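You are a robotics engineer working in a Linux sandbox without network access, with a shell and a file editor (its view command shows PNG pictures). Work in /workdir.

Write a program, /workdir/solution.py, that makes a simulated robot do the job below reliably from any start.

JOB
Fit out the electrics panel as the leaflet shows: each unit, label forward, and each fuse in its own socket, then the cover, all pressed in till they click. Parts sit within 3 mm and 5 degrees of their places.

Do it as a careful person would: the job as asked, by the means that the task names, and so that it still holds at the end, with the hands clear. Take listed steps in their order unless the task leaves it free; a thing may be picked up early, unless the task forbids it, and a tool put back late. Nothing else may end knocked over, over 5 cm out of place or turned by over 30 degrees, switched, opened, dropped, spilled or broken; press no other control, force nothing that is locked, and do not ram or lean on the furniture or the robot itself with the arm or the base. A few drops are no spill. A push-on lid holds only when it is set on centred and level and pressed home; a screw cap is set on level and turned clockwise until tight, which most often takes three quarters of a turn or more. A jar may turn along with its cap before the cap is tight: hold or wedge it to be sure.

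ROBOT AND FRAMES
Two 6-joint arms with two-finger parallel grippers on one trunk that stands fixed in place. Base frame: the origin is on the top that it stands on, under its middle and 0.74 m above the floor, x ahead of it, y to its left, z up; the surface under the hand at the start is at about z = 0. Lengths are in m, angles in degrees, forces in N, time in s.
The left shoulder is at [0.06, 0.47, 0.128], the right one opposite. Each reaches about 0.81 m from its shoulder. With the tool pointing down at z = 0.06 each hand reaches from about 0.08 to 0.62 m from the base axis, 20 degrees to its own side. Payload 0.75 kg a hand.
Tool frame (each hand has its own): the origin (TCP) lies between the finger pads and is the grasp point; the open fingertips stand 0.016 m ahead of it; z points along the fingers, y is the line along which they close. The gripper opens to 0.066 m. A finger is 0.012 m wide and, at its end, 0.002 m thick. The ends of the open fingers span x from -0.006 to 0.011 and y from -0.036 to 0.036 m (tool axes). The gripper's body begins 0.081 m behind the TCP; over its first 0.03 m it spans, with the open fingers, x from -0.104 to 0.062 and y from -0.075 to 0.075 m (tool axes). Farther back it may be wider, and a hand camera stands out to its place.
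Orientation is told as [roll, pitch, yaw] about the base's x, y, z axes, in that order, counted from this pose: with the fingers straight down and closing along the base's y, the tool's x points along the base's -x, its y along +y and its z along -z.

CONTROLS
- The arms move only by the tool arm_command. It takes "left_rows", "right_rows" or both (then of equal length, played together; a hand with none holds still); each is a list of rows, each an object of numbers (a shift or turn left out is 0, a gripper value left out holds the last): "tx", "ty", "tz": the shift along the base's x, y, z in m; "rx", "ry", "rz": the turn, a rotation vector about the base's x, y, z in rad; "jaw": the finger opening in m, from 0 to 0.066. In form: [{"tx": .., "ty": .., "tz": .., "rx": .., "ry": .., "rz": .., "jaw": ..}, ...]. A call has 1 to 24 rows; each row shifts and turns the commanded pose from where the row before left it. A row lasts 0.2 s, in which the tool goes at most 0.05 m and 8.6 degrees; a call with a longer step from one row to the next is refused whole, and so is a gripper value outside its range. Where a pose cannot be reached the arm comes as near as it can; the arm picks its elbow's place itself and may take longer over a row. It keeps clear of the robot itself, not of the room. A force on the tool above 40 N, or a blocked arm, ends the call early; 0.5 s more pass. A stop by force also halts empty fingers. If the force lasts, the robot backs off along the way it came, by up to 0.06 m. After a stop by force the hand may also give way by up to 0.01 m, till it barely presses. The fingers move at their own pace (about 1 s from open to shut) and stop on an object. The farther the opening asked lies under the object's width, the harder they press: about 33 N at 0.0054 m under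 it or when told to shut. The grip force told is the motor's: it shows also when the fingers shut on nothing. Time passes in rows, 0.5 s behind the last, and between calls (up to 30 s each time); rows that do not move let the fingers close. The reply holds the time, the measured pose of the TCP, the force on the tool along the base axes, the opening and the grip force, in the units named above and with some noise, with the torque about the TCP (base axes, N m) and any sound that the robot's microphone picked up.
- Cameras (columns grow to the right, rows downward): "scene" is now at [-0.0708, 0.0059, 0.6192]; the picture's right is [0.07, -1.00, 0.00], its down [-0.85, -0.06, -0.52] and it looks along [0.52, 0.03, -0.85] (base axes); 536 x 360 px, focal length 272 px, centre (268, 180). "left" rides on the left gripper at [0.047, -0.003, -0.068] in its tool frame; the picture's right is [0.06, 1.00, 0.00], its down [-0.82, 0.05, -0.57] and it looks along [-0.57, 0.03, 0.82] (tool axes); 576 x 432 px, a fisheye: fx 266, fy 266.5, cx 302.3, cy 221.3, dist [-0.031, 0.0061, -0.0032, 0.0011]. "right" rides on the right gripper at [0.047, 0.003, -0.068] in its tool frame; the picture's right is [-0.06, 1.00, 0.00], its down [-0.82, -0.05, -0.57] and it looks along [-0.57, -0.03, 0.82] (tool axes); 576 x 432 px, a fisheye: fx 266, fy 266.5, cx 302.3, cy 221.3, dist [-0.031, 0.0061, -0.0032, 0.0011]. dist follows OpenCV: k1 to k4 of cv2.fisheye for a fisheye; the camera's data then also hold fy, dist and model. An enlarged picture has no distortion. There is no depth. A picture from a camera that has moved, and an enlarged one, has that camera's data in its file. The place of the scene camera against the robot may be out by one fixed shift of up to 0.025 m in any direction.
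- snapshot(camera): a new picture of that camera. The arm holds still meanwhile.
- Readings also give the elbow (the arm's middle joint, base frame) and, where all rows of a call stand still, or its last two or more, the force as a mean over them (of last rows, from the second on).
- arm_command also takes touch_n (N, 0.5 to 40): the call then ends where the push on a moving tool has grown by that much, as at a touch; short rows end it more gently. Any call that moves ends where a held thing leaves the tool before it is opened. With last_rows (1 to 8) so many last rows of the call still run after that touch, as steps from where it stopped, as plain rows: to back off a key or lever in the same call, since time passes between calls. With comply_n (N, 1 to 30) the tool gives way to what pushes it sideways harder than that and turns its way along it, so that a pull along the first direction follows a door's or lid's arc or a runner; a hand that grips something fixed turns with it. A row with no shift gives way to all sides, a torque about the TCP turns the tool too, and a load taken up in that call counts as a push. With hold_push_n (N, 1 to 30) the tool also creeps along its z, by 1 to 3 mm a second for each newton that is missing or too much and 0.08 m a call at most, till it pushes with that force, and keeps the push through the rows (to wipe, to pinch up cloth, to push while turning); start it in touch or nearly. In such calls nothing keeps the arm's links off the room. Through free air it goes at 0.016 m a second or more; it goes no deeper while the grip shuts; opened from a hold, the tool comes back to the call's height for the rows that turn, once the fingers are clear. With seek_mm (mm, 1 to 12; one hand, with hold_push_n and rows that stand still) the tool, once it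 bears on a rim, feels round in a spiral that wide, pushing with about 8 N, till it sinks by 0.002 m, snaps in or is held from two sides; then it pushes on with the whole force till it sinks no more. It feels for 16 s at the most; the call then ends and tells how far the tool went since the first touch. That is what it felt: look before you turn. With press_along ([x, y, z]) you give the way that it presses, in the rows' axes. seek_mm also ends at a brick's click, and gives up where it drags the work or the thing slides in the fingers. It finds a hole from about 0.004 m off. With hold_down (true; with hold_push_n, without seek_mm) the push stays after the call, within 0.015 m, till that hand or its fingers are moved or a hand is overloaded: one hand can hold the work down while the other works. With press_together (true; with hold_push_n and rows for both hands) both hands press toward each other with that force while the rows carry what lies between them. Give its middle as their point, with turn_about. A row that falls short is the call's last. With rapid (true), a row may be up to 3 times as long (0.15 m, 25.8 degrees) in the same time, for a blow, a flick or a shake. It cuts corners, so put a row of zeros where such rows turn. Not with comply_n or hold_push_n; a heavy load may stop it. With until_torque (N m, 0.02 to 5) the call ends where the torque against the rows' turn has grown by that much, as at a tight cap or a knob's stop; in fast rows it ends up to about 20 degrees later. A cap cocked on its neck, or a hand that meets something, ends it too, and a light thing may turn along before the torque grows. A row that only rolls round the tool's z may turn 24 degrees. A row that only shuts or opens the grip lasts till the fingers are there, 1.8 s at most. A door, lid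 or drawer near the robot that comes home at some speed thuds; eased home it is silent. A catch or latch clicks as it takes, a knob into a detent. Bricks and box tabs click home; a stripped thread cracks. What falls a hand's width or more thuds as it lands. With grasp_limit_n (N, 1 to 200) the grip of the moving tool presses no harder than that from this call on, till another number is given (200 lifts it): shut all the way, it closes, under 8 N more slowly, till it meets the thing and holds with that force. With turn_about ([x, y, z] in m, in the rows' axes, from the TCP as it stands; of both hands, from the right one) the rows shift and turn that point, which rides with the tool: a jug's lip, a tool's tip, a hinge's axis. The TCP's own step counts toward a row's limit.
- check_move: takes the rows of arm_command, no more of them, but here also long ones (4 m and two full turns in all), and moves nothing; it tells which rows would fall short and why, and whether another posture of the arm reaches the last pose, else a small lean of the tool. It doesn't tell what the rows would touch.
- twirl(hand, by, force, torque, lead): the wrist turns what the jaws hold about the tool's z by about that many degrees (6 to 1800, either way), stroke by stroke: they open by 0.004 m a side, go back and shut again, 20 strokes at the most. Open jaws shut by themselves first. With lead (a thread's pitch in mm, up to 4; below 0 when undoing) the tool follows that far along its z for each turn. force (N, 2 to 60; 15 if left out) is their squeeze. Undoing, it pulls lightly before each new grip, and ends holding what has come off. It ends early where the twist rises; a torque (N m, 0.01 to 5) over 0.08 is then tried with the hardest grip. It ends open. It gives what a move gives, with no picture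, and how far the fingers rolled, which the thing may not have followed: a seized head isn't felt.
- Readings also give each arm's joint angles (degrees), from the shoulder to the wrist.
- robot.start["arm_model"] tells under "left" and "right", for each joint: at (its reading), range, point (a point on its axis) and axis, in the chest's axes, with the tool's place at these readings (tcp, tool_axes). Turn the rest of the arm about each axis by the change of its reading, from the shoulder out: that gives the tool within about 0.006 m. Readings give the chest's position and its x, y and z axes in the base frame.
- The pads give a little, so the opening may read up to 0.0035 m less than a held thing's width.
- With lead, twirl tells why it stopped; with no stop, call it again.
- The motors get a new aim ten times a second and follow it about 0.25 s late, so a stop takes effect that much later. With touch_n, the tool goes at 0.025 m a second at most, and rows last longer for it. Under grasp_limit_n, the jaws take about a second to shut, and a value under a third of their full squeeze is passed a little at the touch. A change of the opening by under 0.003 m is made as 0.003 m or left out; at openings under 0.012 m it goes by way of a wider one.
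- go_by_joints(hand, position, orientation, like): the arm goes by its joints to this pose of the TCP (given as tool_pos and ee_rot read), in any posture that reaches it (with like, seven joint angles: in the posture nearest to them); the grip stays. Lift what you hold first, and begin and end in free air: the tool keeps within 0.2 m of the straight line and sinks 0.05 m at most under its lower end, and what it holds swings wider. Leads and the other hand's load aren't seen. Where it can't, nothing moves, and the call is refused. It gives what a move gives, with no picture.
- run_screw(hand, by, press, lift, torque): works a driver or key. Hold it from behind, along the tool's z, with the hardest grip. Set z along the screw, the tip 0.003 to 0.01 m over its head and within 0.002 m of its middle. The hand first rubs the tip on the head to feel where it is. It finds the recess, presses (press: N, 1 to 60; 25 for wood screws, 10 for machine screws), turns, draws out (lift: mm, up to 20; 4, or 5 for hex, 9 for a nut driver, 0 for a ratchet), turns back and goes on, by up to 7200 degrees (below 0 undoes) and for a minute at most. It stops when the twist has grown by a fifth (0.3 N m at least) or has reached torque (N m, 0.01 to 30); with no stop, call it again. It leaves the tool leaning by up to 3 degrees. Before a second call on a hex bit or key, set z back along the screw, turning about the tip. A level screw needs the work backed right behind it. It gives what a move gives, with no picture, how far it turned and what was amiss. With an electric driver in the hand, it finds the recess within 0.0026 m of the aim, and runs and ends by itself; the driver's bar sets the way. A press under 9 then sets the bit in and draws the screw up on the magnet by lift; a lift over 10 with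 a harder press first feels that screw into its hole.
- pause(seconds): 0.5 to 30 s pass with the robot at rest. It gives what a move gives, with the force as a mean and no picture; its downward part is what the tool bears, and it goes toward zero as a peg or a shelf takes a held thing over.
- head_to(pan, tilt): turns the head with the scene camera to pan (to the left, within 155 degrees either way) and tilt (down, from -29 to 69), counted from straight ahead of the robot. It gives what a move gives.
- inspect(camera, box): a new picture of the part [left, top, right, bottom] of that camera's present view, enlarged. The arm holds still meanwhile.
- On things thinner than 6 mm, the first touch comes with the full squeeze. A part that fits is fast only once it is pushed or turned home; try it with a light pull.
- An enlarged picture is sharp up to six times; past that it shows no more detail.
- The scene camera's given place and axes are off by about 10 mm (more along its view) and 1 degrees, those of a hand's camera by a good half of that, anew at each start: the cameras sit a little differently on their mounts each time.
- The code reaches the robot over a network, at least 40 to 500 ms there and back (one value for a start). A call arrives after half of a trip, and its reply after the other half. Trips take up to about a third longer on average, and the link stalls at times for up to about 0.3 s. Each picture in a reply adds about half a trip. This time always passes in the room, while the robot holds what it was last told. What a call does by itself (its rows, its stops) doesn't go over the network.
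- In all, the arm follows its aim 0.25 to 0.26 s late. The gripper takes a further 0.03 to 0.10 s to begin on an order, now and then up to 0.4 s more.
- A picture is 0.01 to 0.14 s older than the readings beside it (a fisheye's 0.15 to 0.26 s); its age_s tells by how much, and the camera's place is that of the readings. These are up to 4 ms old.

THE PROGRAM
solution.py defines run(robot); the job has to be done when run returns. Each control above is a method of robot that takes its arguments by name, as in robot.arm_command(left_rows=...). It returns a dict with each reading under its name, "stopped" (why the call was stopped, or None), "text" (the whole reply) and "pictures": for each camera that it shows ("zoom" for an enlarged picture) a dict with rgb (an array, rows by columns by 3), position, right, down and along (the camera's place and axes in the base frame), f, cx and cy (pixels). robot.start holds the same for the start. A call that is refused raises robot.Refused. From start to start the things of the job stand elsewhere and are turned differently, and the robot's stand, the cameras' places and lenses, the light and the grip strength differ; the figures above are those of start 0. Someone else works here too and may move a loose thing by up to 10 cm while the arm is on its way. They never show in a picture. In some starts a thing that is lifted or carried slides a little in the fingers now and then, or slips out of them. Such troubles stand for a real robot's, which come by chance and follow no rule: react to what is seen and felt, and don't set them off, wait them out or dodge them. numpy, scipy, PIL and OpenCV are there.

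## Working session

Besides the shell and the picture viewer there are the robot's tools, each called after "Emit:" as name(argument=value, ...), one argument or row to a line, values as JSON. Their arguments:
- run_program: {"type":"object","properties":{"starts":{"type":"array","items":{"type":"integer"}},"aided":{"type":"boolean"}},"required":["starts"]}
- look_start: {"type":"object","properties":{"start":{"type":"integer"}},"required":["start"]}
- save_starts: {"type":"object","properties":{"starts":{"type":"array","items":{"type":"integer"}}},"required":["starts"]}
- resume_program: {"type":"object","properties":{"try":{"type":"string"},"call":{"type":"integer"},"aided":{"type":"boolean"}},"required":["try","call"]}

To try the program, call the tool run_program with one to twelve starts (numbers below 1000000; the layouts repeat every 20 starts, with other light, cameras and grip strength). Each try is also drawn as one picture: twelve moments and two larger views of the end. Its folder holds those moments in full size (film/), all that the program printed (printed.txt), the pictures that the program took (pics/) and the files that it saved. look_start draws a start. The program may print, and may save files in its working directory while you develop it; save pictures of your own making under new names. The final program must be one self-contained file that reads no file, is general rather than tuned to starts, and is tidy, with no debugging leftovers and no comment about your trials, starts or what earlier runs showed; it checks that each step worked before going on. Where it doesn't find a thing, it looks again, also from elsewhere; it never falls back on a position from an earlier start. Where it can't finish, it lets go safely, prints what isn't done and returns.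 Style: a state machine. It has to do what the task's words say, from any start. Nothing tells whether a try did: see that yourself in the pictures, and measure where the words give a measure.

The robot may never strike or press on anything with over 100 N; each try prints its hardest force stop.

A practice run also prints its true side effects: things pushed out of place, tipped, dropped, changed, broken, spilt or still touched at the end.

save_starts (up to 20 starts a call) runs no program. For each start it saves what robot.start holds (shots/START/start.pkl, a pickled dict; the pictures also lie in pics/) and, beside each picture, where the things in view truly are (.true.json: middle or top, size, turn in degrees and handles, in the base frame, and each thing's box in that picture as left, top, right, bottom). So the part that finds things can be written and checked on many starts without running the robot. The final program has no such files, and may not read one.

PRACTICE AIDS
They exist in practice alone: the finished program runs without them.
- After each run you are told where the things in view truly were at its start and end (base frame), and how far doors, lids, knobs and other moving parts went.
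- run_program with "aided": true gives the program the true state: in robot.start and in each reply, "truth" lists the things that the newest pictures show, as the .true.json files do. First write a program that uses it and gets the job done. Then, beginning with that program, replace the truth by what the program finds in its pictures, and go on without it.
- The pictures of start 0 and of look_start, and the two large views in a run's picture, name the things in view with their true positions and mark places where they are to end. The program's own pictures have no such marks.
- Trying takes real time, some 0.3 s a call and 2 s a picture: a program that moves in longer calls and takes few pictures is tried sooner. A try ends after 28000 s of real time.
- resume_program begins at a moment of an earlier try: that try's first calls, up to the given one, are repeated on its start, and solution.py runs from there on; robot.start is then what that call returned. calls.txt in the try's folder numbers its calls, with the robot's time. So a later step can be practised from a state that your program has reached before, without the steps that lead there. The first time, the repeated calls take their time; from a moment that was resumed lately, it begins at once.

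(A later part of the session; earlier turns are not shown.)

```bash
cd /workdir; wc -l src/*.py; ls runs | tail -20; cat tmp/cfg.py; cat dev/rep.sh
```

```text
   105 src/a_head.py
   117 src/b_shape.py
    79 src/c_models.py
    68 src/c_parts.py
   618 src/d_vision.py
    75 src/e_kinematics.py
   297 src/f_robot.py
    52 src/g_paths.py
   196 src/h_holds.py
   513 src/i_job.py
  2120 total
025_start11
025_start15
025_start16
025_start17
025_start3
025_start6
026_start11
026_start13
026_start2
026_start3
026_start5
026_start7
026_start8
027_start0
027_start10
027_start12
027_start14
027_start18
027_start19
027_start9
def edit(job,state):
    seed=int(abs(sum(job.rig.robot.start['left_tool_pos']+job.rig.robot.start['right_tool_pos']))*1e4)+0
    rs=np.random.default_rng(seed); plan={}
    for p in PARTS:
        if rs.random()<(0.75 if p.stands else 0.2): plan[p.name]=[0 if rs.random()<0.55 else int(rs.integers(1,2 if p.stands or p.clear else 4)),rs.uniform(0.45,1)]
    note('INJECT',str(plan))
    orig=Arm.follow
    def follow(self,postures,pace=1.0,jaw=None):
        e=self.part and plan.get(self.part.name)
        if e:
            e[0]-=1
            if e[0]<0:
                del plan[self.part.name]
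                way=np.array([self.q]+list(postures)); k=e[1]*(len(way)-1); i=min(int(k),len(way)-2)
                orig(self,list(way[1:i+1])+[way[i]+(way[i+1]-way[i])*(k-i)],pace)
                note('INJECT drop',self.part.name,self.cargo()[0][1][:3,3]/MM)
                self.set_jaw(self.opening+0.012); self.set_jaw(0); self.forget_aim()
                raise Trouble('injected drop')
        return orig(self,postures,pace,jaw)
    Arm.follow=follow
#!/bin/bash
# short report of runs: troubles, odd texts, presses, searches
for d in runs/$1_start*; do
  echo "## $d: $(tail -1 $d/printed.txt | cut -c1-150) | $(grep '=====' $d/log.txt | tail -1 | cut -c1-70)"
  grep -E "TROUBLE|Traceback|Error|===== (PRESS|SEARCH|PUT_DOWN)|INJECT|heard: (pop|thud)|touched|in\? False" $d/log.txt | cut -c1-${2:-140} | head -${3:-14}
done
```

```bash
cd /workdir; cat src/a_head.py src/b_shape.py src/c_models.py src/c_parts.py
```

```text
"""Fits out the electrics panel: four units, three fuses and the fuse cover.

Cameras and parts are located by fitting solid models to the edges in enlarged pictures. The world
frame is that of the panel: origin on the table under its middle, x away from its labelled front.
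"""
import collections
import copy
import enum
import functools
import itertools
import re

import cv2
import numpy as np
from scipy.optimize import least_squares
from scipy.sparse import csr_matrix
from scipy.spatial import ConvexHull
from scipy.spatial.distance import cdist
from scipy.spatial.transform import Rotation

MM = 0.001
DEG = np.pi / 180
EX, EY, EZ = np.eye(3)


# ---------------------------------------------------------------- rigid motions

def unit(v):
    v = np.asarray(v, float)
    return v / np.maximum(np.linalg.norm(v, axis=-1, keepdims=True), 1e-12)


def rot(vector):
    return cv2.Rodrigues(np.asarray(vector, float).reshape(3, 1))[0]


def rotvec(matrix):
    return Rotation.from_matrix(matrix[:3, :3]).as_rotvec()


def pose(rotation=None, place=(0, 0, 0)):
    T = np.eye(4)
    if rotation is not None:
        T[:3, :3] = rotation
    T[:3, 3] = place
    return T


def shift(x=0.0, y=0.0, z=0.0):
    return pose(None, (x, y, z))


def turn(axis, degrees):
    return pose(rot(np.asarray(axis) * degrees * DEG))


def inv(T):
    return pose(T[:3, :3].T, -T[:3, :3].T @ T[:3, 3])


def apply(T, points):
    return np.asarray(points) @ T[:3, :3].T + T[:3, 3]


def twist(x):
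    """The motion of a shift x[:3] and a turn x[3:]."""
    return pose(rot(x[3:]), x[:3])


def untwist(T):
    return np.r_[T[:3, 3], rotvec(T)]


def gap(A, B):
    """Distance (m) and angle (degrees) between two poses."""
    return np.linalg.norm(A[:3, 3] - B[:3, 3]), np.linalg.norm(rotvec(inv(A) @ B)) / DEG


def angle(a, b):
    return np.arccos(np.clip(unit(a) @ unit(b), -1, 1)) / DEG


def area(x0, x1, y0, y1):
    return [(x, y, z) for x in (x0, x1) for y in (y0, y1) for z in (0, 0.03)]


def on_table(eye, point):
    """Where the line of sight through a point meets the table."""
    return eye + (point - eye) * eye[2] / (eye[2] - point[2])


def weights(shift_mm, turn_deg):
    """Information matrix of a pose known to these tolerances (one number or one for each axis)."""
    sigma = np.r_[np.broadcast_to(shift_mm, 3) * MM, np.broadcast_to(turn_deg, 3) * DEG]
    return np.diag(sigma ** -2.0)


def adjoint(T):
    """Takes a small motion told in frame T to the same motion told in T's parent frame."""
    R, p = T[:3, :3], T[:3, 3]
    A = np.zeros((6, 6))
    A[:3, :3] = A[3:, 3:] = R
    A[:3, 3:] = np.cross(p, R.T).T
    return A


# ---------------------------------------------------------------- solid models

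class Solid:
    """A convex piece of a model: the hull of its corners (mm), in one colour."""

    def __init__(self, corners, colour, trust=1.0):
        self.corners = np.asarray(corners, float) * MM
        self.colour, self.trust = np.asarray(colour, float), trust
        hull = ConvexHull(self.corners)
        _, first, face = np.unique(np.round(hull.equations, 6) + 0.0, axis=0, return_index=True, return_inverse=True)
        self.planes = hull.equations[first]
        face = face.ravel()
        self.edges = []
        for i, around in enumerate(hull.neighbors):
            for k, j in enumerate(around):
                if i < j and face[i] != face[j]:
                    a, b = self.corners[np.delete(hull.simplices[i], k)]
                    self.edges.append(np.r_[a, b, self.planes[face[i], :3], self.planes[face[j], :3], trust])


def prism(outline, z0, z1, colour, trust=1.0):
    return Solid([(x, y, z) for x, y in outline for z in (z0, z1)], colour, trust)


def box(x0, x1, y0, y1, z0, z1, colour, trust=1.0):
    return prism(itertools.product((x0, x1), (y0, y1)), z0, z1, colour, trust)


def rounded(x, y, half_x, half_y, radius, steps=4):
    """Outline of a rectangle with round corners, or of a circle."""
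    points = []
    for quarter, (sx, sy) in enumerate(((1, 1), (-1, 1), (-1, -1), (1, -1))):
        for a in (quarter + np.linspace(0, 1, steps + 1)) * np.pi / 2:
            points.append((x + sx * (half_x - radius) + radius * np.cos(a),
                           y + sy * (half_y - radius) + radius * np.sin(a)))
    return np.unique(np.round(points, 9), axis=0)


class Shape:
    """A rigid body made of solids. Edges of solids with no trust only hide others."""

    def __init__(self, solids):
        self.solids = solids
        self.planes = np.vstack([s.planes for s in solids]).astype(np.float32)
        counts = [len(s.planes) for s in solids]
        self.first = np.cumsum([0] + counts[:-1])
        self.owner = np.repeat(np.arange(len(solids)), counts)
        self.colours = np.array([s.colour for s in solids])
        self.corners = np.vstack([s.corners for s in solids])
        self.low, self.high = self.corners.min(0), self.corners.max(0)
        self.edges = np.array([e for s in solids for e in s.edges if s.trust > 0]).reshape(-1, 13)

    def dots(self):
        """Points along all edges, for telling how near another body is."""
        edges = np.array([e for s in self.solids for e in s.edges])
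        dots = [np.linspace(e[:3], e[3:6], int(min(np.linalg.norm(e[3:6] - e[:3]) / 0.004, 30)) + 2) for e in edges]
        dots = np.vstack(dots)
        return dots[np.unique(np.round(dots / 0.001), axis=0, return_index=True)[1]]

    def cast(self, origin, rays):
        """For rays from one origin: the distance to the first hit (inf if none) and the plane hit."""
        depth, plane = np.full(len(rays), np.inf), np.zeros(len(rays), int)
        with np.errstate(divide="ignore", invalid="ignore"):
            a, b = (self.low - 1e-5 - origin) / rays, (self.high + 1e-5 - origin) / rays
            near = np.flatnonzero(np.minimum(a, b).max(1) <= np.maximum(a, b).min(1))
            if len(near) == 0:
                return depth, plane
            height = self.planes[:, :3] @ origin.astype(np.float32) + self.planes[:, 3]
            slope = self.planes[:, :3] @ rays[near].T.astype(np.float32)
            t = -height[:, None] / slope
        entering = np.where(slope < 0, t, -np.inf)
        enter = np.maximum.reduceat(entering, self.first)
        leave = np.minimum.reduceat(np.where(slope > 0, t, np.inf), self.first)
        enter = np.where((enter <= leave) & (enter > 0), enter, np.inf)
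        solid, column = enter.argmin(0), np.arange(len(near))
        depth[near] = enter[solid, column]
        plane[near] = np.where(self.owner[:, None] == solid, entering, -np.inf).argmax(0)
        return depth, plane

    def distance(self, points):
        """About how far each point lies outside the body; negative inside."""
        return np.maximum.reduceat(self.planes[:, :3] @ points.T.astype(np.float32) + self.planes[:, 3:], self.first).min(0)


def clearance(body, others, enough):
    """The gap between a (shape, pose) pair and the nearest of the others, but no more than enough."""
    gap_left = enough
    for other in others:
        M = inv(other[1]) @ body[1]
        a, b = body[0], other[0]
        centre, half = apply(M, (a.low + a.high) / 2), np.abs(M[:3, :3]) @ (a.high - a.low) / 2
        if (np.abs(centre - (b.low + b.high) / 2) > half + (b.high - b.low) / 2 + gap_left).any():
            continue
        for dots, shape in ((apply(M, a.dots), b), (apply(inv(M), b.dots), a)):
            reach = max(gap_left, 0)
            dots = dots[((dots > shape.low - reach) & (dots < shape.high + reach)).all(1)]
            if len(dots):
                gap_left = min(gap_left, float(shape.distance(dots).min()))
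    return gap_left


def trace(bodies, origin, rays):
    """Casts rays at (shape, pose) pairs. Gives the distance, body, colour and normal of each first hit."""
    depth, which = np.full(len(rays), np.inf), np.full(len(rays), -1)
    colour, normal = np.zeros((len(rays), 3)), np.zeros((len(rays), 3))
    for k, (shape, T) in enumerate(bodies):
        R = T[:3, :3]
        d, plane = shape.cast((origin - T[:3, 3]) @ R, rays @ R)
        hit = d < depth
        plane = plane[hit]
        depth[hit], which[hit] = d[hit], k
        colour[hit] = shape.colours[shape.owner[plane]]
        normal[hit] = shape.planes[plane, :3] @ R.T
    return depth, which, colour, normal



# ---------------------------------------------------------------- the things in the room (mm)

WOOD, BROWN, GREY, SLATE, NAVY = (185, 150, 105), (115, 75, 45), (130, 130, 132), (85, 85, 90), (65, 88, 120)
IVORY, BLACK, RUBBER, PAPER = (225, 220, 208), (45, 45, 47), (38, 38, 40), (215, 210, 205)
RED, BLUE, YELLOW, ORANGE = (210, 60, 55), (60, 110, 210), (230, 200, 50), (225, 120, 50)
BOARD_TOP, DECK_TOP, SOCKET_TOP = 14, 40, 53
HERE = np.eye(4)


def collar(x, y, half_x, half_y, wall, z0, z1, colour, chamfer=0.0, slot=0.0):
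    """Four walls round a hole, the front one with a slot for a key."""
    profile = [(0, z0), (0, z1), (wall, z0), (wall - chamfer, z1), (wall, z1 - chamfer)]
    sides = [((1, 1), (1, -1)), ((1, 1), (-1, 1)), ((1, -1), (-1, -1))] + ([] if slot else [((-1, 1), (-1, -1))])
    walls = [[(x + i * (half_x - d), y + j * (half_y - d), z) for d, z in profile for i, j in side] for side in sides]
    if slot:
        walls += [[(x - half_x + d, y + j * v, z) for d, z in profile for v in (slot, half_y - d)] for j in (1, -1)]
    return [Solid(corners, colour) for corners in walls]


def slab(x, y, half_x, half_y, z0, z1, colour, trust=1.0):
    return box(x - half_x, x + half_x, y - half_y, y + half_y, z0, z1, colour, trust)


def make_panel():
    solids = [prism(rounded(0, 0, 70, 112, 8), BOARD_TOP, 23.8, NAVY), prism(rounded(0, 0, 61, 104, 5), 23, DECK_TOP, SLATE, 0),
              box(60, 71, -35, 98, 22, 38, BLACK, 0), slab(-22, -36, 16.5, 42.5, DECK_TOP, 44.7, BLACK, 0.5),
              prism(rounded(-22, -36, 14, 40, 2, 2), DECK_TOP, 51.9, BLACK, 0.5)]
    for x, y, half_x, half_y in ((30, 62, 10.5, 18.5), (30, -14, 11.5, 14.5), (30, -74, 12.5, 12.5), (-26, 68, 9, 11.5)):
        solids += collar(x, y, half_x, half_y, 3.2, DECK_TOP, SOCKET_TOP, IVORY, 1.2, 2.4)
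    for y, colour in ((-10, RED), (-36, BLUE), (-62, YELLOW)):
        solids += [slab(-22, y, 10.4, 3.7, 51, 51.95, IVORY), slab(-48, y, 5.5, 9, DECK_TOP - 1, DECK_TOP + 0.1, colour)]
    return Shape(solids)


TABLE = (Shape([box(-600, 500, -750, 750, -40, 0, GREY, 0)]), HERE)
BOARD = (Shape([slab(0, 0, 139.6, 299.7, 0, BOARD_TOP - 0.4, WOOD)]), HERE)
PANEL = (make_panel(), HERE)
NESTS = [(Shape(collar(*nest, 5.2, BOARD_TOP - 0.4, 26.7, BROWN)), HERE)
         for nest in ((60, 180, 16.1, 16.8), (-15, 245, 15.1, 17.1), (60, -205, 20.8, 15.1), (-25, -255, 13.8, 13.6))]
HOLDERS = [(Shape(collar(x, y, 12.8, 6.1, 5.2, BOARD_TOP - 0.4, 25.9, BROWN)), HERE) for x, y in ((-80, -160), (-15, 165), (-80, -205))]
STANDS = [shift(*(holder.low + holder.high)[:2] / 2, 0.0195) for holder, _ in HOLDERS]
FIXTURES = [TABLE, BOARD, PANEL] + NESTS + HOLDERS
STATION = Shape([solid for shape, _ in FIXTURES for solid in shape.solids])
LEAFLET = Shape([Solid([(x + d, y, z) for x, z in ((0, 0), (135, 265)) for y in (-210, 210) for d in (0, 3)], PAPER)])
MAST = Solid([(x, y, z) for x, z in ((-100, 0), (22, 0), (22, 130), (-10, 340), (-100, 340)) for y in (-22, 22)], BLACK, 0)
TRUNK = [Shape([MAST, prism(rounded(0, 0, 50, 50, 50, 3), 0, 20, BLACK, 0)])] + [
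    Shape([prism(rounded(60, y, 112, 112, 66, 1), 0, 20, BLACK, 0), prism(rounded(60, y, 72, 72, 72, 3), 0, 110, BLACK, 0)])
    for y in (-470, 470)]


def finger_solids(opening):
    solids = []
    for side in (1, -1):
        tip = [(x, y, 16) for x in (-1.5, 8.5) for y in (-0.1, 1.5)] + [(x, y, -35) for x in (-20.6, 18.2) for y in (5.1, 24.6)]
        root = [(x, y, z) for x0, x1, z in ((-22, 19, -32), (-29, 31, -48), (-26, 28, -62), (-25, 20, -81))
                for x in (x0, x1) for y in (4.6 if z > -40 else 1.5, 25)]
        for corners, trust in ((tip, 1), (root, 0)):
            solids.append(Solid([(x, side * (y + opening / 2), z) for x, y, z in corners], RUBBER, trust))
    return solids


@functools.cache
def fingers_at(tenths):
    return Shape(finger_solids(tenths / 10))


def fingers(opening):
    """The two fingers in the tool frame at an opening in m."""
    return fingers_at(int(round(opening / MM * 10)))


PALM = Shape([box(-26, 26, -75, 75, -112, -81, RUBBER, 0), box(-35, 30, -38, 38, -150, -100, RUBBER, 0),
              box(20, 66, -16, 16, -95, -58, RUBBER, 0), box(-114, -58, -27, 27, -142, -92, RUBBER, 0),
              box(-75, -20, -18, 18, -148, -112, RUBBER, 0)])
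# The upper arm, the two halves of the forearm and the wrist, each in the frame of the joint that it follows.
LINKS = {1: Shape([box(-25, 25, -32, 32, 130, 320, RUBBER, 0)]), 2: Shape([box(-25, 25, -32, 32, -25, 200, RUBBER, 0)]),
         3: Shape([box(-24, 24, -42, 42, 0, 118, RUBBER, 0)]), 4: Shape([box(-35, 35, -32, 32, -18, 65, RUBBER, 0)])}


ALLOY, CLEAR, STEEL, COBALT = (140, 140, 145), (140, 142, 144), (170, 170, 170), (65, 105, 190)


def bevelled(half_x, half_y, z0, z1, bevel, colour):
    return Solid([(i * (half_x - a), j * (half_y - b), z) for i in (1, -1) for j in (1, -1)
                  for a, b, c in bevel * (1 - np.eye(3)) for z in (z0 + c, z1 - c)], colour)


def plug(half_x, half_y):
    """A plug with its key rib in front."""
    corners = [(i * (half_x - d), j * (half_y - d), z) for i in (1, -1) for j in (1, -1) for d, z in ((1, -0.2), (0, 0.8), (0, 12.5))]
    return [Solid(corners, IVORY), box(-half_x - 2.3, -half_x + 1, -1.5, 1.5, 1, 12.5, IVORY)]


def label(depth, half_y, z0, z1):
    return box(-depth - 0.15, -depth + 0.5, -half_y, half_y, z0, z1, PAPER)


class Part:
    """A thing to be fitted. Its frame lies in the middle of its underside, with z up and the label toward -x.

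    half_size and heights give the body that the fingers may take (mm); folds is the number of turns about z
    in which that body looks the same.
    """

    def __init__(self, name, colour, solids, seat, half_size, heights, folds=2, keyed=False, travel=12):
        self.name, self.colour, self.shape, self.keyed = name, colour, Shape(solids), keyed
        self.seat, self.travel = shift(*np.array(seat) * MM), travel * MM
        self.half_size, self.heights = np.array(half_size) * MM, np.array(heights) * MM
        self.twins = [turn(EZ, 360 * k / folds) for k in range(folds)]
        self.middle = (self.shape.low + self.shape.high) / 2
        self.radius = np.linalg.norm(self.shape.corners - self.middle, axis=1).max()
        self.clear, self.round = colour == CLEAR, folds > 4
        self.stands = [] if keyed or self.clear else STANDS
        self.flip = shift(*self.middle) @ turn(EY, 180) @ shift(*-self.middle)


def make_parts():
    fins = [slab(0, y, 12, 1.08, 12, 52, ALLOY, 1 if abs(y) > 20 else 0.4) for y in range(-21, 22, 6)]
    can = Solid([(x, y, z) for r, z in ((15, 12), (15, 42), (13, 44)) for x, y in rounded(0, 0, r, r, r, 7)], ORANGE)
    parts = [
        Part("ignition unit", COBALT, [bevelled(12, 28, 12, 56, 1.0, COBALT), label(12, 22, 28, 44)] + plug(7.1, 15.1),
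             (30, 62, 41), (12, 28), (12, 56), keyed=True),
        Part("voltage regulator", ALLOY, fins + [slab(0, 0, 8, 21, 12, 52, ALLOY), label(12, 10, 30, 40)] + plug(8.1, 11.1),
             (30, -14, 41), (12, 22), (12, 52), keyed=True),
        Part("starter relay", BLACK, [bevelled(14, 14, 12, 40, 1.0, BLACK), label(14, 11.1, 22, 34.2)] + plug(9.1, 9.1),
             (30, -74, 41), (14, 14), (12, 40), 4, keyed=True),
        Part("flasher relay", ORANGE, [can] + plug(5.6, 8.1), (-26, 68, 41), (15, 15), (12, 44), 12, keyed=True)]
    for name, colour, y in (("red", RED, -10), ("blue", BLUE, -36), ("yellow", YELLOW, -62)):
        body = Solid([(x, y, z) for x, z in rounded(0, 13, 9.5, 6.5, 0.9, 3) for y in (-2.5, 2.5)], colour)
        solids = [body, slab(0, 0, 7, 0.4, 0, 7, STEEL, 0.5)]
        parts.append(Part(name + " fuse", colour, solids, (-22, y, 45.5), (9.5, 2.5), (6.5, 19.5), travel=6.5))
        # Seen edge on, only the short edges tell where along its length a fuse is.
        edges = parts[-1].shape.edges
        edges[np.abs(edges[:, 1] - edges[:, 4]) > 0.004, 12] = 3
    shell = [slab(0, 0, 16.5, 42.5, 0, 24, CLEAR), slab(0, 0, 14.5, 40.5, 0, 22, CLEAR, 0.7)]
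    return parts + [Part("fuse cover", CLEAR, shell, (-22, -36, 45), (16.5, 42.5), (0, 24), travel=7)]


PARTS = make_parts()
# The strokes of the word FLASH on the round unit's top, in mm to the right and upward.
STROKES = (((-8.8, -1.5), (-8.8, 1.75), (-6.5, 1.75)), ((-8.8, 0.1), (-6.6, 0.1)), ((-5.3, 1.9), (-5.3, -1.4), (-3, -1.4)),
           ((-2, -1.5), (-0.55, 1.8), (0.9, -1.5)), ((-1.5, -0.4), (0.4, -0.4)),
           ((4.3, 1.2), (3.2, 1.8), (2.1, 1.1), (3.2, 0.2), (4.4, -0.6), (3.2, -1.4), (2, -0.8)),
           ((5.9, 1.9), (5.9, -1.5)), ((8.7, 1.9), (8.7, -1.5)), ((5.9, 0.2), (8.7, 0.2)))
LETTERING = np.vstack([np.linspace(a, b, 6) for stroke in STROKES for a, b in itertools.pairwise(stroke)])[:, ::-1] * (1, -1)
```

```bash
cd /workdir; cat src/h_holds.py src/g_paths.py
```

```text
# ---------------------------------------------------------------- choosing how to hold a part

CONTACT = np.array([3.5, 0, 12]) * MM
STANDOFF, HOVER = 0.055, 0.03
Hold = collections.namedtuple("Hold", "arm grip width")


def wide_enough(width):
    """The opening with which the fingers go round a part."""
    return min(width + 0.014, OPEN)


def just_free(width):
    """The opening with which the fingers leave a fitted part."""
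    return max(width + 0.007, 0.013)


def gripping(opening, width):
    """Whether an opening is that of fingers shut on a part of this width."""
    return max(width - 0.005, 0.0008) < opening < width + 0.003


@functools.cache
def grips_of(part):
    """All grips on a part: the tool's poses in its frame, the widths between the fingers and how poor each is."""
    half = np.r_[part.half_size, np.ptp(part.heights) / 2]
    centre, folds = EZ * part.heights.mean(), len(part.twins)
    slack = np.where(half > 0.003, half - np.minimum(0.0065, 0.75 * half), 0.0028) * (1, not part.round, 1)
    steps = [np.linspace(-s, s, 2 * int(np.ceil(s / 0.011)) + 1) for s in slack]
    axes = [k for k in range(3 if part.clear else 2 if folds == 2 else 1) if half[k] < 0.03]
    grips = []
    for twin, k, sign, a in itertools.product(part.twins[:folds // 2], axes, (1, -1), np.arange(24) * 15 * DEG):
        i, j = (k + 1) % 3, (k + 2) % 3
        across, u, v = np.eye(3)[[k, i, j]]
        along = np.cos(a) * u + np.sin(a) * v
        R = np.c_[np.cross(sign * across, along), sign * across, along]
        for du, dv in itertools.product(steps[i], steps[j]):
            G = twin @ pose(R, centre + du * u + dv * v - R @ CONTACT)
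            depth = CONTACT[2] - apply(inv(G), part.shape.corners)[:, 2].min()
            ahead = (du * u + dv * v) @ along
            poor = (du ** 2 + dv ** 2) / 0.02 ** 2 + max(ahead, 0) / 0.02 + 1.5 * (k == 2 or min(half[i], half[j]) < 0.003)
            if depth < 0.06:
                grips.append((G, 2 * half[k], poor))
    if part.keyed:
        # As a last resort, a unit that lies can be taken between its top and the end of its plug.
        for sign, a in itertools.product((1, -1), np.arange(24) * 15 * DEG):
            along = np.array([np.cos(a), np.sin(a), 0])
            R = np.c_[np.cross(sign * EZ, along), sign * EZ, along]
            grips.append((pose(R, EZ * part.heights[1] / 2 - R @ CONTACT), part.heights[1], 5.0))
    return [np.array(column) for column in zip(*grips)]


def hand_balls(grips, widths):
    """Balls that stand in for the hand at each of these grips: their centres and radii."""
    finger = [(2, side * 0.7 * r, z, r, side) for side in (1, -1) for z, r in ((13, 5), (4, 7), (-9, 11), (-28, 17), (-56, 25))]
    palm = [(0, 45, -97, 35, 0), (0, -45, -97, 35, 0), (0, 0, -125, 48, 0), (43, 0, -76, 30, 0), (-86, 0, -117, 40, 0)]
    balls = np.array(finger + palm)
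    centres = balls[:, :3] * MM + (widths[:, None] / 2 + 0.003)[..., None] * balls[:, 4:] * EY
    return centres @ grips[:, :3, :3].transpose(0, 2, 1) + grips[:, None, :3, 3], balls[:, 3] * MM


def handover_costs(grips, widths, sides, givers, takers):
    """For each giver and taker among the holds, how awkward it is to have both hands on the part."""
    (a, radii), (b, _) = (hand_balls(grips[some], widths[some]) for some in (givers, takers))
    room = np.full((len(givers), len(takers)), np.inf)
    for i, j in itertools.product(range(len(radii)), repeat=2):
        room = np.minimum(room, cdist(a[:, i], b[:, j]) - radii[i] - radii[j])
    apart = np.arccos(np.clip(grips[givers, :3, 2] @ grips[takers, :3, 2].T, -1, 1)) / DEG
    costs = 2 + (np.maximum(0.007 - room, 0) / 0.005) ** 2 + ((apart - 100) / 50) ** 2
    return np.where((room > -0.002) & (sides[givers, None] != sides[takers]), costs, np.inf)


def finger_cost(giver, taker):
    """The cost of how near a taker's fingers come to a giver's while they close on the part."""
    room = min(clearance((fingers(opening), taker.grip), [(fingers(giver.width), giver.grip)], 0.0045)
               for opening in (taker.width, wide_enough(taker.width)))
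    return ((0.0045 - room) / 0.0015) ** 2 if room > 0.0005 else np.inf


def reach_costs(arm, poses, comfort):
    """How near an arm comes to the ends of its range on the way through these tool poses."""
    least = np.min([leeway(arm.posture(T)) for T in poses], 0)
    return np.where(least > 1, (1.5 * np.maximum(1 - least / comfort, 0)) ** 2, np.inf)


def lean_costs(T, usual, most):
    lean = np.arccos(np.clip(-T[:, 2, 2], -1, 1)) / DEG
    return np.where(lean < most, (lean / usual) ** 2, np.inf)


def crowding(arm, T, opening, obstacles):
    """The cost of how near a hand comes to the obstacles at a pose and on its way there."""
    room = 0.006
    for back in (0, 0.025):
        hand, *rest = arm.bodies(arm.posture(T @ shift(z=-back)), opening)
        room = clearance(hand, obstacles, room)
        if room < 0.001:
            return np.inf
    room = room_for(rest + arm.bodies(arm.posture(T), opening)[1:], obstacles, room + 0.008) - 0.008
    return ((0.006 - room) / 0.0035) ** 2 if room > 0.001 else np.inf


@functools.cache
def air():
    """Poses of all turns at some places in the free air in front of the panel."""
    places = itertools.product((-0.15, -0.11), (-0.07, 0, 0.07), (0.13, 0.18, 0.24))
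    return np.array([pose(R, place) for place in places for R in Rotation.random(1500, 0).as_matrix()])


def pose_in_air(part, holds, obstacles, costs=0.0):
    """A pose of a part in free air that suits all these holds at once, or None."""
    poses = air() @ shift(*-part.middle)
    costs = costs + poses[:, 2, 3] / 0.15
    for arm, grip, _ in holds:
        T = poses @ grip
        costs = costs + reach_costs(arm, [T, T @ shift(z=-STANDOFF)][:len(holds)], 25) + np.abs(arm.posture(T) - arm.q).mean(1)
        costs[T[:, 2, 3] - 0.13 * T[:, 2, 2] < 0.1] = np.inf
    for k in np.argsort(costs)[:min(50, np.isfinite(costs).sum())]:
        arms = [arm.bodies(arm.posture(poses[k] @ grip), wide_enough(width)) for arm, grip, width in holds]
        if all(room_for(bodies, obstacles, 0.025) >= 0.025 for bodies in arms) and (
                len(arms) == 1 or all(room_for(a[1:], b, 0.008) >= 0.008 for a, b in (arms, arms[::-1]))):
            return poses[k]
    return None


def plan_holds(rig, part, place, present, obstacles, failed):
    """The best series of holds that takes a part to its seat, from a place or from a present hold, with its cost."""
    grips, widths, poor = (np.concatenate([column, column]) for column in grips_of(part))
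    sides = np.repeat([0, 1], len(grips) // 2)
    for arm, grip, _ in failed:
        same = (sides == rig.arms.index(arm)) & ((grips[:, :3, :3] * grip[:3, :3]).sum((1, 2)) > 2.7)
        poor = poor + 1.5 * same
    if present:
        grips, widths, poor = np.r_[grips, [present.grip]], np.r_[widths, present.width], np.r_[poor, 0]
        sides = np.r_[sides, rig.arms.index(present.arm)]
    first, last = np.full((2, len(grips)), np.inf)
    for side, arm in enumerate(rig.arms):
        mine = sides == side
        T = part.seat @ grips[mine]
        last[mine] = lean_costs(T, 25, 50) + reach_costs(arm, [T, shift(z=part.travel + HOVER) @ T], 15)
        if not present:
            T = place @ grips[mine]
            first[mine] = lean_costs(T, 40, 65) + reach_costs(arm, [T, T @ shift(z=-STANDOFF), shift(z=0.04) @ T], 10)
    if present:
        first[-1] = 0
    starts, ends = (np.argsort(cost + poor)[:min(600, np.isfinite(cost).sum())] for cost in (first, last))
    middles = np.argsort(poor, kind="stable")[:600]
    if not len(starts) or not len(ends):
        return np.inf, []
    one, to_middle, from_middle = (handover_costs(grips, widths, sides, *pair)
                                   for pair in ((starts, ends), (starts, middles), (middles, ends)))
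    tried = set()

    def hold(n):
        return Hold(rig.arms[sides[n]], grips[n], widths[n])

    def similar(nodes, n):
        return (sides[nodes] == sides[n]) & ((grips[nodes, :3, :3] * grips[n, :3, :3]).sum((1, 2)) > 2.99)

    def fresh(*check):
        return check not in tried and not tried.add(check)

    for _ in range(1500):
        begin, end = (first + poor)[starts], (last + poor)[ends]
        direct, single = first + last + poor, begin[:, None] + one + end
        i, j = np.unravel_index(single.argmin(), single.shape)
        options = [(direct.min(), [direct.argmin()], []), (single[i, j], [starts[i], ends[j]], [(one, starts, ends)])]
        if min(direct.min(), single[i, j]) > 8:
            into, out = begin[:, None] + to_middle, from_middle + end
            double = into.min(0) + poor[middles] + out.min(1)
            m = double.argmin()
            options.append((double[m], [starts[into[:, m].argmin()], middles[m], ends[out[m].argmin()]],
                            [(to_middle, starts, middles), (from_middle, middles, ends)]))
        cost, nodes, links = min(options, key=lambda option: option[0])
        a, z = nodes[0], nodes[-1]
        if not np.isfinite(cost):
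            break
        if not present and fresh("pick", a):
            first[a] += crowding(hold(a).arm, place @ grips[a], wide_enough(widths[a]), obstacles) - 0.3
        elif fresh("fit", z):
            last[z] += min(crowding(hold(z).arm, shift(z=short * part.travel) @ part.seat @ grips[z], just_free(widths[z]), obstacles)
                           + 4 * short for short in (0, 0.45)) - 0.3
        else:
            for (costs, givers, takers), m, n in zip(links, nodes, nodes[1:]):
                if fresh("touch", m, n):
                    costs[np.ix_(givers == m, takers == n)] += finger_cost(hold(m), hold(n)) - 0.2
                    break
                if fresh("meet", m, n) and pose_in_air(part, [hold(m), hold(n)], obstacles) is None:
                    costs[np.ix_(similar(givers, m), similar(takers, n))] = np.inf
                    break
            else:
                note("plan", part.name, cost, len(tried), first[a], last[z], poor[nodes], [(hold(n).arm.side, grips[n][:3, 2], grips[n][:3, 1], apply(grips[n], CONTACT) / MM) for n in nodes])
                return cost, [hold(n) for n in nodes]
    return np.inf, []


# ---------------------------------------------------------------- moving through the room

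def room_for(bodies, obstacles, enough):
    """The gap between some bodies and the obstacles, but no more than enough."""
    for body in bodies:
        enough = clearance(body, obstacles, enough)
        if enough < 0:
            break
    return enough


def find_route(arm, goal, obstacles, margin):
    """Postures that lead an arm to a goal with a margin to the obstacles, or None."""
    def room_at(q, enough):
        return room_for(arm.bodies(q) + arm.cargo(q), obstacles, enough)

    ends = [(arm.tool(q), room_at(q, margin)) for q in (arm.q, goal)]
    nodes = [arm.q, goal]

    @functools.cache
    def passable(i, j):
        probe = arm.tool(np.linspace(nodes[i], nodes[j], 7))
        count = int(6 * np.max([np.array(gap(a, b)) / (0.018, 7) for a, b in zip(probe, probe[1:])])) + 1
        for k in sorted(range(1, count + 1), key=lambda k: k * 0.618 % 1):
            q = nodes[i] + (nodes[j] - nodes[i]) * k / count
            needed = min([margin] + [room - 0.001 + 0.1 * gap(arm.tool(q), T)[0] for T, room in ends])
            if room_at(q, max(needed, 0)) < needed:
                return False
        return True

    def length(way):
        return sum(np.linalg.norm((nodes[a] - nodes[b]) * (3, 3, 2, 1, 1, 0.5)) for a, b in zip(way, way[1:]))

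    if passable(0, 1):
        return [goal]
    random = np.random.default_rng(0)
    home = apply(arm.rig.base, (0.2, -0.25 * arm.chain.sign, 0.24))
    spots = [shift(z=dz) @ T for T, _ in ends for dz in (0.04, 0.1)]
    spots += [shift(*0.06 * unit(home - T[:3, 3])) @ T @ shift(z=-dz) for T, _ in ends for dz in (0, 0.05)]
    spots += [pose(arm.tool(arm.q + (goal - arm.q) * part)[:3, :3], home + random.normal(0, 0.06, 3))
              for part in np.linspace(0, 1, 11)]
    for T in spots:
        q = np.clip(arm.posture(T), JOINT_LOW, JOINT_HIGH)
        if room_at(q, margin) >= margin:
            nodes.append(q)
    ways = [(0, *via, 1) for count in (1, 2, 3) for via in itertools.permutations(range(2, len(nodes)), count)]
    for way in sorted(ways, key=lambda way: length(way) + 0.3 * len(way)):
        if all(passable(a, b) for a, b in zip(way, way[1:])):
            return [nodes[k] for k in way[1:] for _ in range(2)][:-1]
    return None
```

```bash
cd /workdir; sed -n 1,270p src/i_job.py
```

```text
# ---------------------------------------------------------------- the job

State = enum.Enum("State", "SET_UP CHOOSE FIND SEARCH PICK INSPECT HAND_OVER INSERT CHECK PRESS PUT_DOWN RECOVER FINISH DONE")
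SURE, LIKELY = 1.05, 0.65
ATTEMPTS, ATTEMPTS_IN_HAND = 8, 4
FINGERTIP = np.array([3.5, 0, 16]) * MM


class Job:
    """The state machine. Each state is a method of the same name that returns the next state."""

    def __init__(self, robot):
        self.rig, self.room = Rig(robot), []
        self.todo, self.fitted, self.put_off, self.part = list(PARTS), [], [], None
        self.places, self.refuted = {}, []
        self.holds, self.failed = [], []
        self.attempts, self.attempts_in_hand, self.presses = 0, 0, 0
        self.calibrated, self.key_known, self.in_socket = False, False, False

    def run(self, state=State.SET_UP):
        while state is not State.DONE:
            note_state(self, state)
            try:
                state = getattr(self, state.name.lower())()
            except (Trouble, self.rig.robot.Refused) as trouble:
                print(f"{state.name.lower()}: {trouble}")
                note("TROUBLE", trouble)
                self.attempts += 1
                self.attempts_in_hand += 1
                state = State.RECOVER if self.attempts < 2 * ATTEMPTS else State.DONE
        missing = [part.name for part in PARTS if part not in self.fitted]
        print("Not done: " + ", ".join(missing) if missing else "All parts are in.")

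    # ---- what is where

    @property
    def holder(self):
        return next((arm for arm in self.rig.arms if arm.part), None)

    def things(self, without=None):
        """The room and the parts in it."""
        return self.room + [(part.shape, T) for part, T in self.places.items() if part is not without]

    def known(self, view, without):
        """All that may show in a view, but for one part."""
        arms = [arm.bodies()[:1] if arm is view.arm else arm.bodies() for arm in self.rig.arms]
        things = self.room + [(part.shape, T) for part, T in self.places.items() if part is not without and not part.clear]
        return things + arms[0] + arms[1]

    # ---- moving

    def travel(self, arm, q, jaw=None):
        other = self.rig.other(arm)
        for margin in (0.018, 0.008):
            route = find_route(arm, q, self.things() + other.bodies() + other.cargo(), margin)
            if route:
                return arm.follow(route, 0.7 if arm.part else 1.0, jaw)
        raise Trouble(f"no way for the {arm.side} arm")

    def park(self, *arms):
        for arm in arms:
            if np.abs(arm.q - arm.rest).max() > 5 * DEG:
                self.travel(arm, arm.rest)

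    def point_camera(self, arm, target, yaw, lean, distance):
        """Brings a hand's camera to a distance from a target. The figures are those for the left hand."""
        side = -arm.chain.sign
        T = hand_pose((0, 0, 0), yaw * side, np.multiply(lean, (side, 1)))
        T[:3, 3] = np.multiply(target, (1, side, 1)) - apply(T @ arm.told_mount, distance * unit((0, -0.28, 1)))
        self.travel(arm, np.clip(arm.posture(T), JOINT_LOW, JOINT_HIGH), OPEN)

    def show(self, arm, costs):
        """Holds the part up in free air, at the best of the poses that these costs rate. True if there is one."""
        hold = self.holds[0]._replace(grip=inv(arm.held))
        T = pose_in_air(self.part, [hold], self.things() + self.rig.other(arm).bodies(), costs)
        if T is not None:
            self.travel(arm, arm.posture(T @ hold.grip))
        return T is not None

    def withdraw(self, arm, opening):
        """Lets go and draws the fingers back."""
        arm.set_jaw(min(opening, OPEN))
        arm.part = None
        arm.follow(arm.line(arm.tool() @ shift(z=-STANDOFF), 0.012), 0.6)
        arm.engaged = False

    def lift(self, arm):
        arm.follow(arm.line(shift(z=0.045) @ arm.tool(), 0.012), 0.5)
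        arm.engaged = False

    # ---- looking

    def calibrate_arm(self, arm):
        looks = (((0, 0.03, 0.04), 0, (0, 0), 0.22), ((0, 0.02, 0.04), -80, (-15, 0), 0.17), ((-0.01, 0, 0.04), 60, (-20, -10), 0.17),
                 ((0, 0, 0.04), -20, (-25, 20), 0.2), ((-0.02, 0.2, 0.02), -100, (0, 0), 0.22))
        sightings = 0
        for look in looks:
            self.point_camera(arm, *look)
            if look is looks[0]:
                self.rig.measure_mount(arm)
            sightings += self.rig.sight(arm.enlarge(WIDE_BOX), arm.bodies()[:1])
        self.park(arm)
        if sightings < 3:
            raise Trouble(f"the {arm.side} camera doesn't find the panel")

    def zoom_on(self, part, point, guesses, cast, arm=None):
        """The best fit of a part in an enlarged picture of a point, from the scene camera or from an arm's."""
        view = arm.look_at(point, 2.4 * part.radius) if arm else self.rig.scene_view([point])
        view.cast, known = cast, self.known(view, part)
        fit = search_part(part, view, point, known, guesses)[0]
        if np.linalg.norm(apply(fit.T, part.middle) - point) > 0.4 * part.radius:
            fit = search_part(part, view, apply(fit.T, part.middle), known, [fit.T])[0]
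        fit.merit -= 0.25 * self.doubts(part, apply(fit.T, part.middle))
        note("zoom", part.name, fit.merit, apply(fit.T, part.middle) / MM)
        note_truth(part, fit.T)
        note_view("zoom", facing(view, apply(fit.T, part.middle), part.radius / 70), [(part.shape, fit.T)], known, part.clear)
        return fit

    def doubts(self, part, point):
        """How often a part was not at a place where it seemed to be."""
        return sum(other is part and np.linalg.norm(point - wrong) < part.radius for other, wrong in self.refuted)

    def try_hints(self, part, views, count, arm=None):
        """Fits of a part at the places in some views where it may lie."""
        spots = [p for p in hints(part, views, self.known(views[0], part)) if -0.32 < p[0] < 0.26 and abs(p[1]) < 0.46]
        fits = []
        for point in sorted(spots[:count], key=lambda p: self.doubts(part, p)):
            fits.append(self.zoom_on(part, point, [], views[0].cast, arm))
            if fits[-1].merit > SURE:
                break
        return fits

    def adopt(self, part, fits):
        """Takes the best of some fits as a part's place, if it is likely."""
        best = max(fits, key=lambda fit: fit.merit, default=None)
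        if best and best.merit > LIKELY:
            self.places[part] = upright(part, best.T)

    def survey(self, parts):
        """Finds loose parts with the scene camera: first where they were last seen, then wherever one may lie."""
        overview = self.rig.scene_view(area(-0.24, 0.22, -0.38, 0.38))
        balance(overview, self.known(overview, None)[2:])
        tiles = []
        for part in parts:
            last, known = self.places.pop(part, None), self.known(overview, part)
            glances = [(search_part(part, overview, apply(T, part.middle), known, [T], count=0)[0], T)
                       for T in [last] * (last is not None) + part.stands]
            note("overview", part.name, [f.merit for f, _ in glances])
            if last is not None and part is not self.part and glances[0][0].merit > 0.75 and alike(part, glances[0][0].T, last, 0.006, 20):
                self.places[part] = last
                continue
            fits = [self.zoom_on(part, apply(T, part.middle), [T], overview.cast) for _, T in sorted(glances, key=lambda g: -g[0].merit)[:1]]
            if not fits or fits[0].merit < SURE - 0.15:
                tiles = tiles or [self.rig.scene_view(area(x, x + 0.26, y, y + 0.44)) for x in (-0.28, -0.04) for y in (-0.42, -0.02)]
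                for tile in tiles:
                    tile.cast = overview.cast
                fits += self.try_hints(part, tiles, 8 if part is self.part else 4)
            self.adopt(part, fits)

    def look_for(self, arm, expected, resting, count=12):
        """The pose of the part near an expected one as an arm's camera sees it, or None."""
        part, point = self.part, apply(expected, self.part.middle)
        view = arm.look_at(point, 1.9 * part.radius)
        known = self.known(view, part)
        balance(view, known[2:])
        if resting:
            fit = search_part(part, view, point, known, [expected], True, count, 0.2)[0]
            T = upright(part, nearest_twin(part, fit.T, expected))
        else:
            fit = fit_offered(part, view, expected, known)
            T = fit.T
        note("look", arm.side, fit.merit, fit.score, tw(inv(expected) @ T))
        note_truth(part, T)
        note_view("look", view, [(part.shape, T)], known, part.clear)
        return T if fit.merit > (0.55 if resting else 0.42) else None

    def measure_hold(self, arm, thorough=False):
        """Finds anew how the part sits between the fingers."""
        part = self.part
        if not gripping(arm.opening, self.holds[0].width):
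            raise Trouble(f"the {part.name} has left the fingers")
        T = arm.tool() @ arm.held
        view = arm.look_at(apply(T, part.middle), 1.3 * part.radius)
        fit = fit_held(part, view, self.known(view, part), thorough)
        T = nearest_twin(part, fit.T, T)
        if part.round:
            turned, margin = read_lettering(part, T, view)
            if margin > 0.2:
                T, self.key_known = turned, True
        note("hold", arm.side, fit.score, fit.merit, fit.count, arm.opening / MM, tw(inv(arm.tool()) @ T @ inv(arm.held)))
        note_truth(part, T)
        note_view("hold", view, [(part.shape, T), arm.bodies()[0]], (), part.clear)
        arm.held = inv(arm.tool()) @ T

    def read_key(self, arm):
        """Shows a unit's plug to the scene camera to see which way its key and label point."""
        part, eye = self.part, self.rig.scene_pose[:3, 3]
        towards = np.einsum("nji,nj->ni", air()[:, :3, :3], unit(eye - air()[:, :3, 3]))
        costs = np.where(towards[:, 2] < -0.5, 6 * (1 + towards[:, 2]), np.inf)
        hand = Shape(fingers(arm.opening).solids + PALM.solids)
        for corner in itertools.product((-0.012, 0.012), (-0.012, 0.012), [0.002]):
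            costs[np.isfinite(hand.cast(apply(arm.held, corner), towards @ arm.held[:3, :3].T)[0])] += 4
        for _ in range(4):
            if not self.show(arm, costs):
                break
            self.measure_hold(arm)
            T = arm.tool() @ arm.held
            view = self.rig.scene_view([apply(T, part.middle)])
            known = self.known(view, part)
            fit = fit_offered(part, view, T, known)
            seen, margin = find_key(part, fit.T, view, known)
            note("show", fit.merit, margin, tw(inv(T) @ seen))
            note_truth(part, seen)
            note_view("show", facing(view, apply(T, part.middle), part.radius / 100), [(part.shape, seen)], known)
            if fit.merit > 0.42 and margin > 0.12:
                arm.held = inv(arm.tool()) @ nearest_twin(part, T, seen)
                self.key_known = True
                return
            costs[towards @ unit(apply(inv(T), eye)) > np.cos(25 * DEG)] = np.inf
        raise Trouble(f"the key of the {part.name} doesn't show")

    def sight_seat(self, arm):
        """Where the part's seat lies by an arm's own readings, from a picture of the panel."""
        view = arm.enlarge(WIDE_BOX)
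        others = [(part.shape, T) for part, T in self.places.items() if not part.clear] + arm.bodies()[:1] + arm.cargo()
        fit = place_camera([view], others, weights(3, 1), (14, 8, 4, 2))
        if fit.score < 0.55:
            fit = max(fit, locate(view, others), key=lambda f: f.score)
        note("seat", fit.score, fit.count, tw(inv(self.part.seat) @ view.T @ inv(fit.T) @ self.part.seat))
        if fit.score < 0.42:
            raise Trouble("the panel doesn't show")
        return view.T @ inv(fit.T) @ self.part.seat

    # ---- handling

    def plan(self):
        """Chooses the holds for the part, from where it lies or is held."""
        part, arm = self.part, self.holder
        options = []
        for twin in part.twins[:1] if part.keyed else part.twins:
            place = arm.tool() @ arm.held @ twin if arm else self.places[part] @ twin
            present = arm and Hold(arm, inv(arm.held @ twin), self.holds[0].width)
            cost, holds = plan_holds(self.rig, part, place, present, self.things(part), self.failed)
            options.append((cost + gap(place, part.seat)[1] / 120, holds, twin))
        _, holds, twin = min(options, key=lambda option: option[0])
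        if not holds:
            raise Trouble(f"no way to hold the {part.name}")
        self.holds = holds
        if arm:
            arm.held = arm.held @ twin
        else:
            self.places[part] = self.places[part] @ twin

    def grasp(self, hold, T, resting):
        """From the standoff, brings a hand onto the part at T and shuts it. Gives the part's pose in the hand."""
        arm, grip, width = hold
        self.failed.append(hold)
        arm.engaged = True
        arm.follow(arm.line(T @ grip @ shift(z=-0.032)), jaw=max(wide_enough(width), 0.04))
        seen = self.look_for(arm, T, resting, 0)
        if seen is None or not alike(self.part, seen, T, 0.008, 12):
            raise Trouble(f"the {self.part.name} isn't where it was")
        if gap(arm.tool(), seen @ grip)[1] > 1.5:
            arm.follow(arm.line(seen @ grip @ shift(z=-0.026)))
        arm.set_jaw(wide_enough(width))
        if arm.creep(CONTACT, apply(seen @ grip, CONTACT)) > 0.004:
            raise Trouble(f"something is in the way of the {arm.side} hand")
        arm.relax()
```

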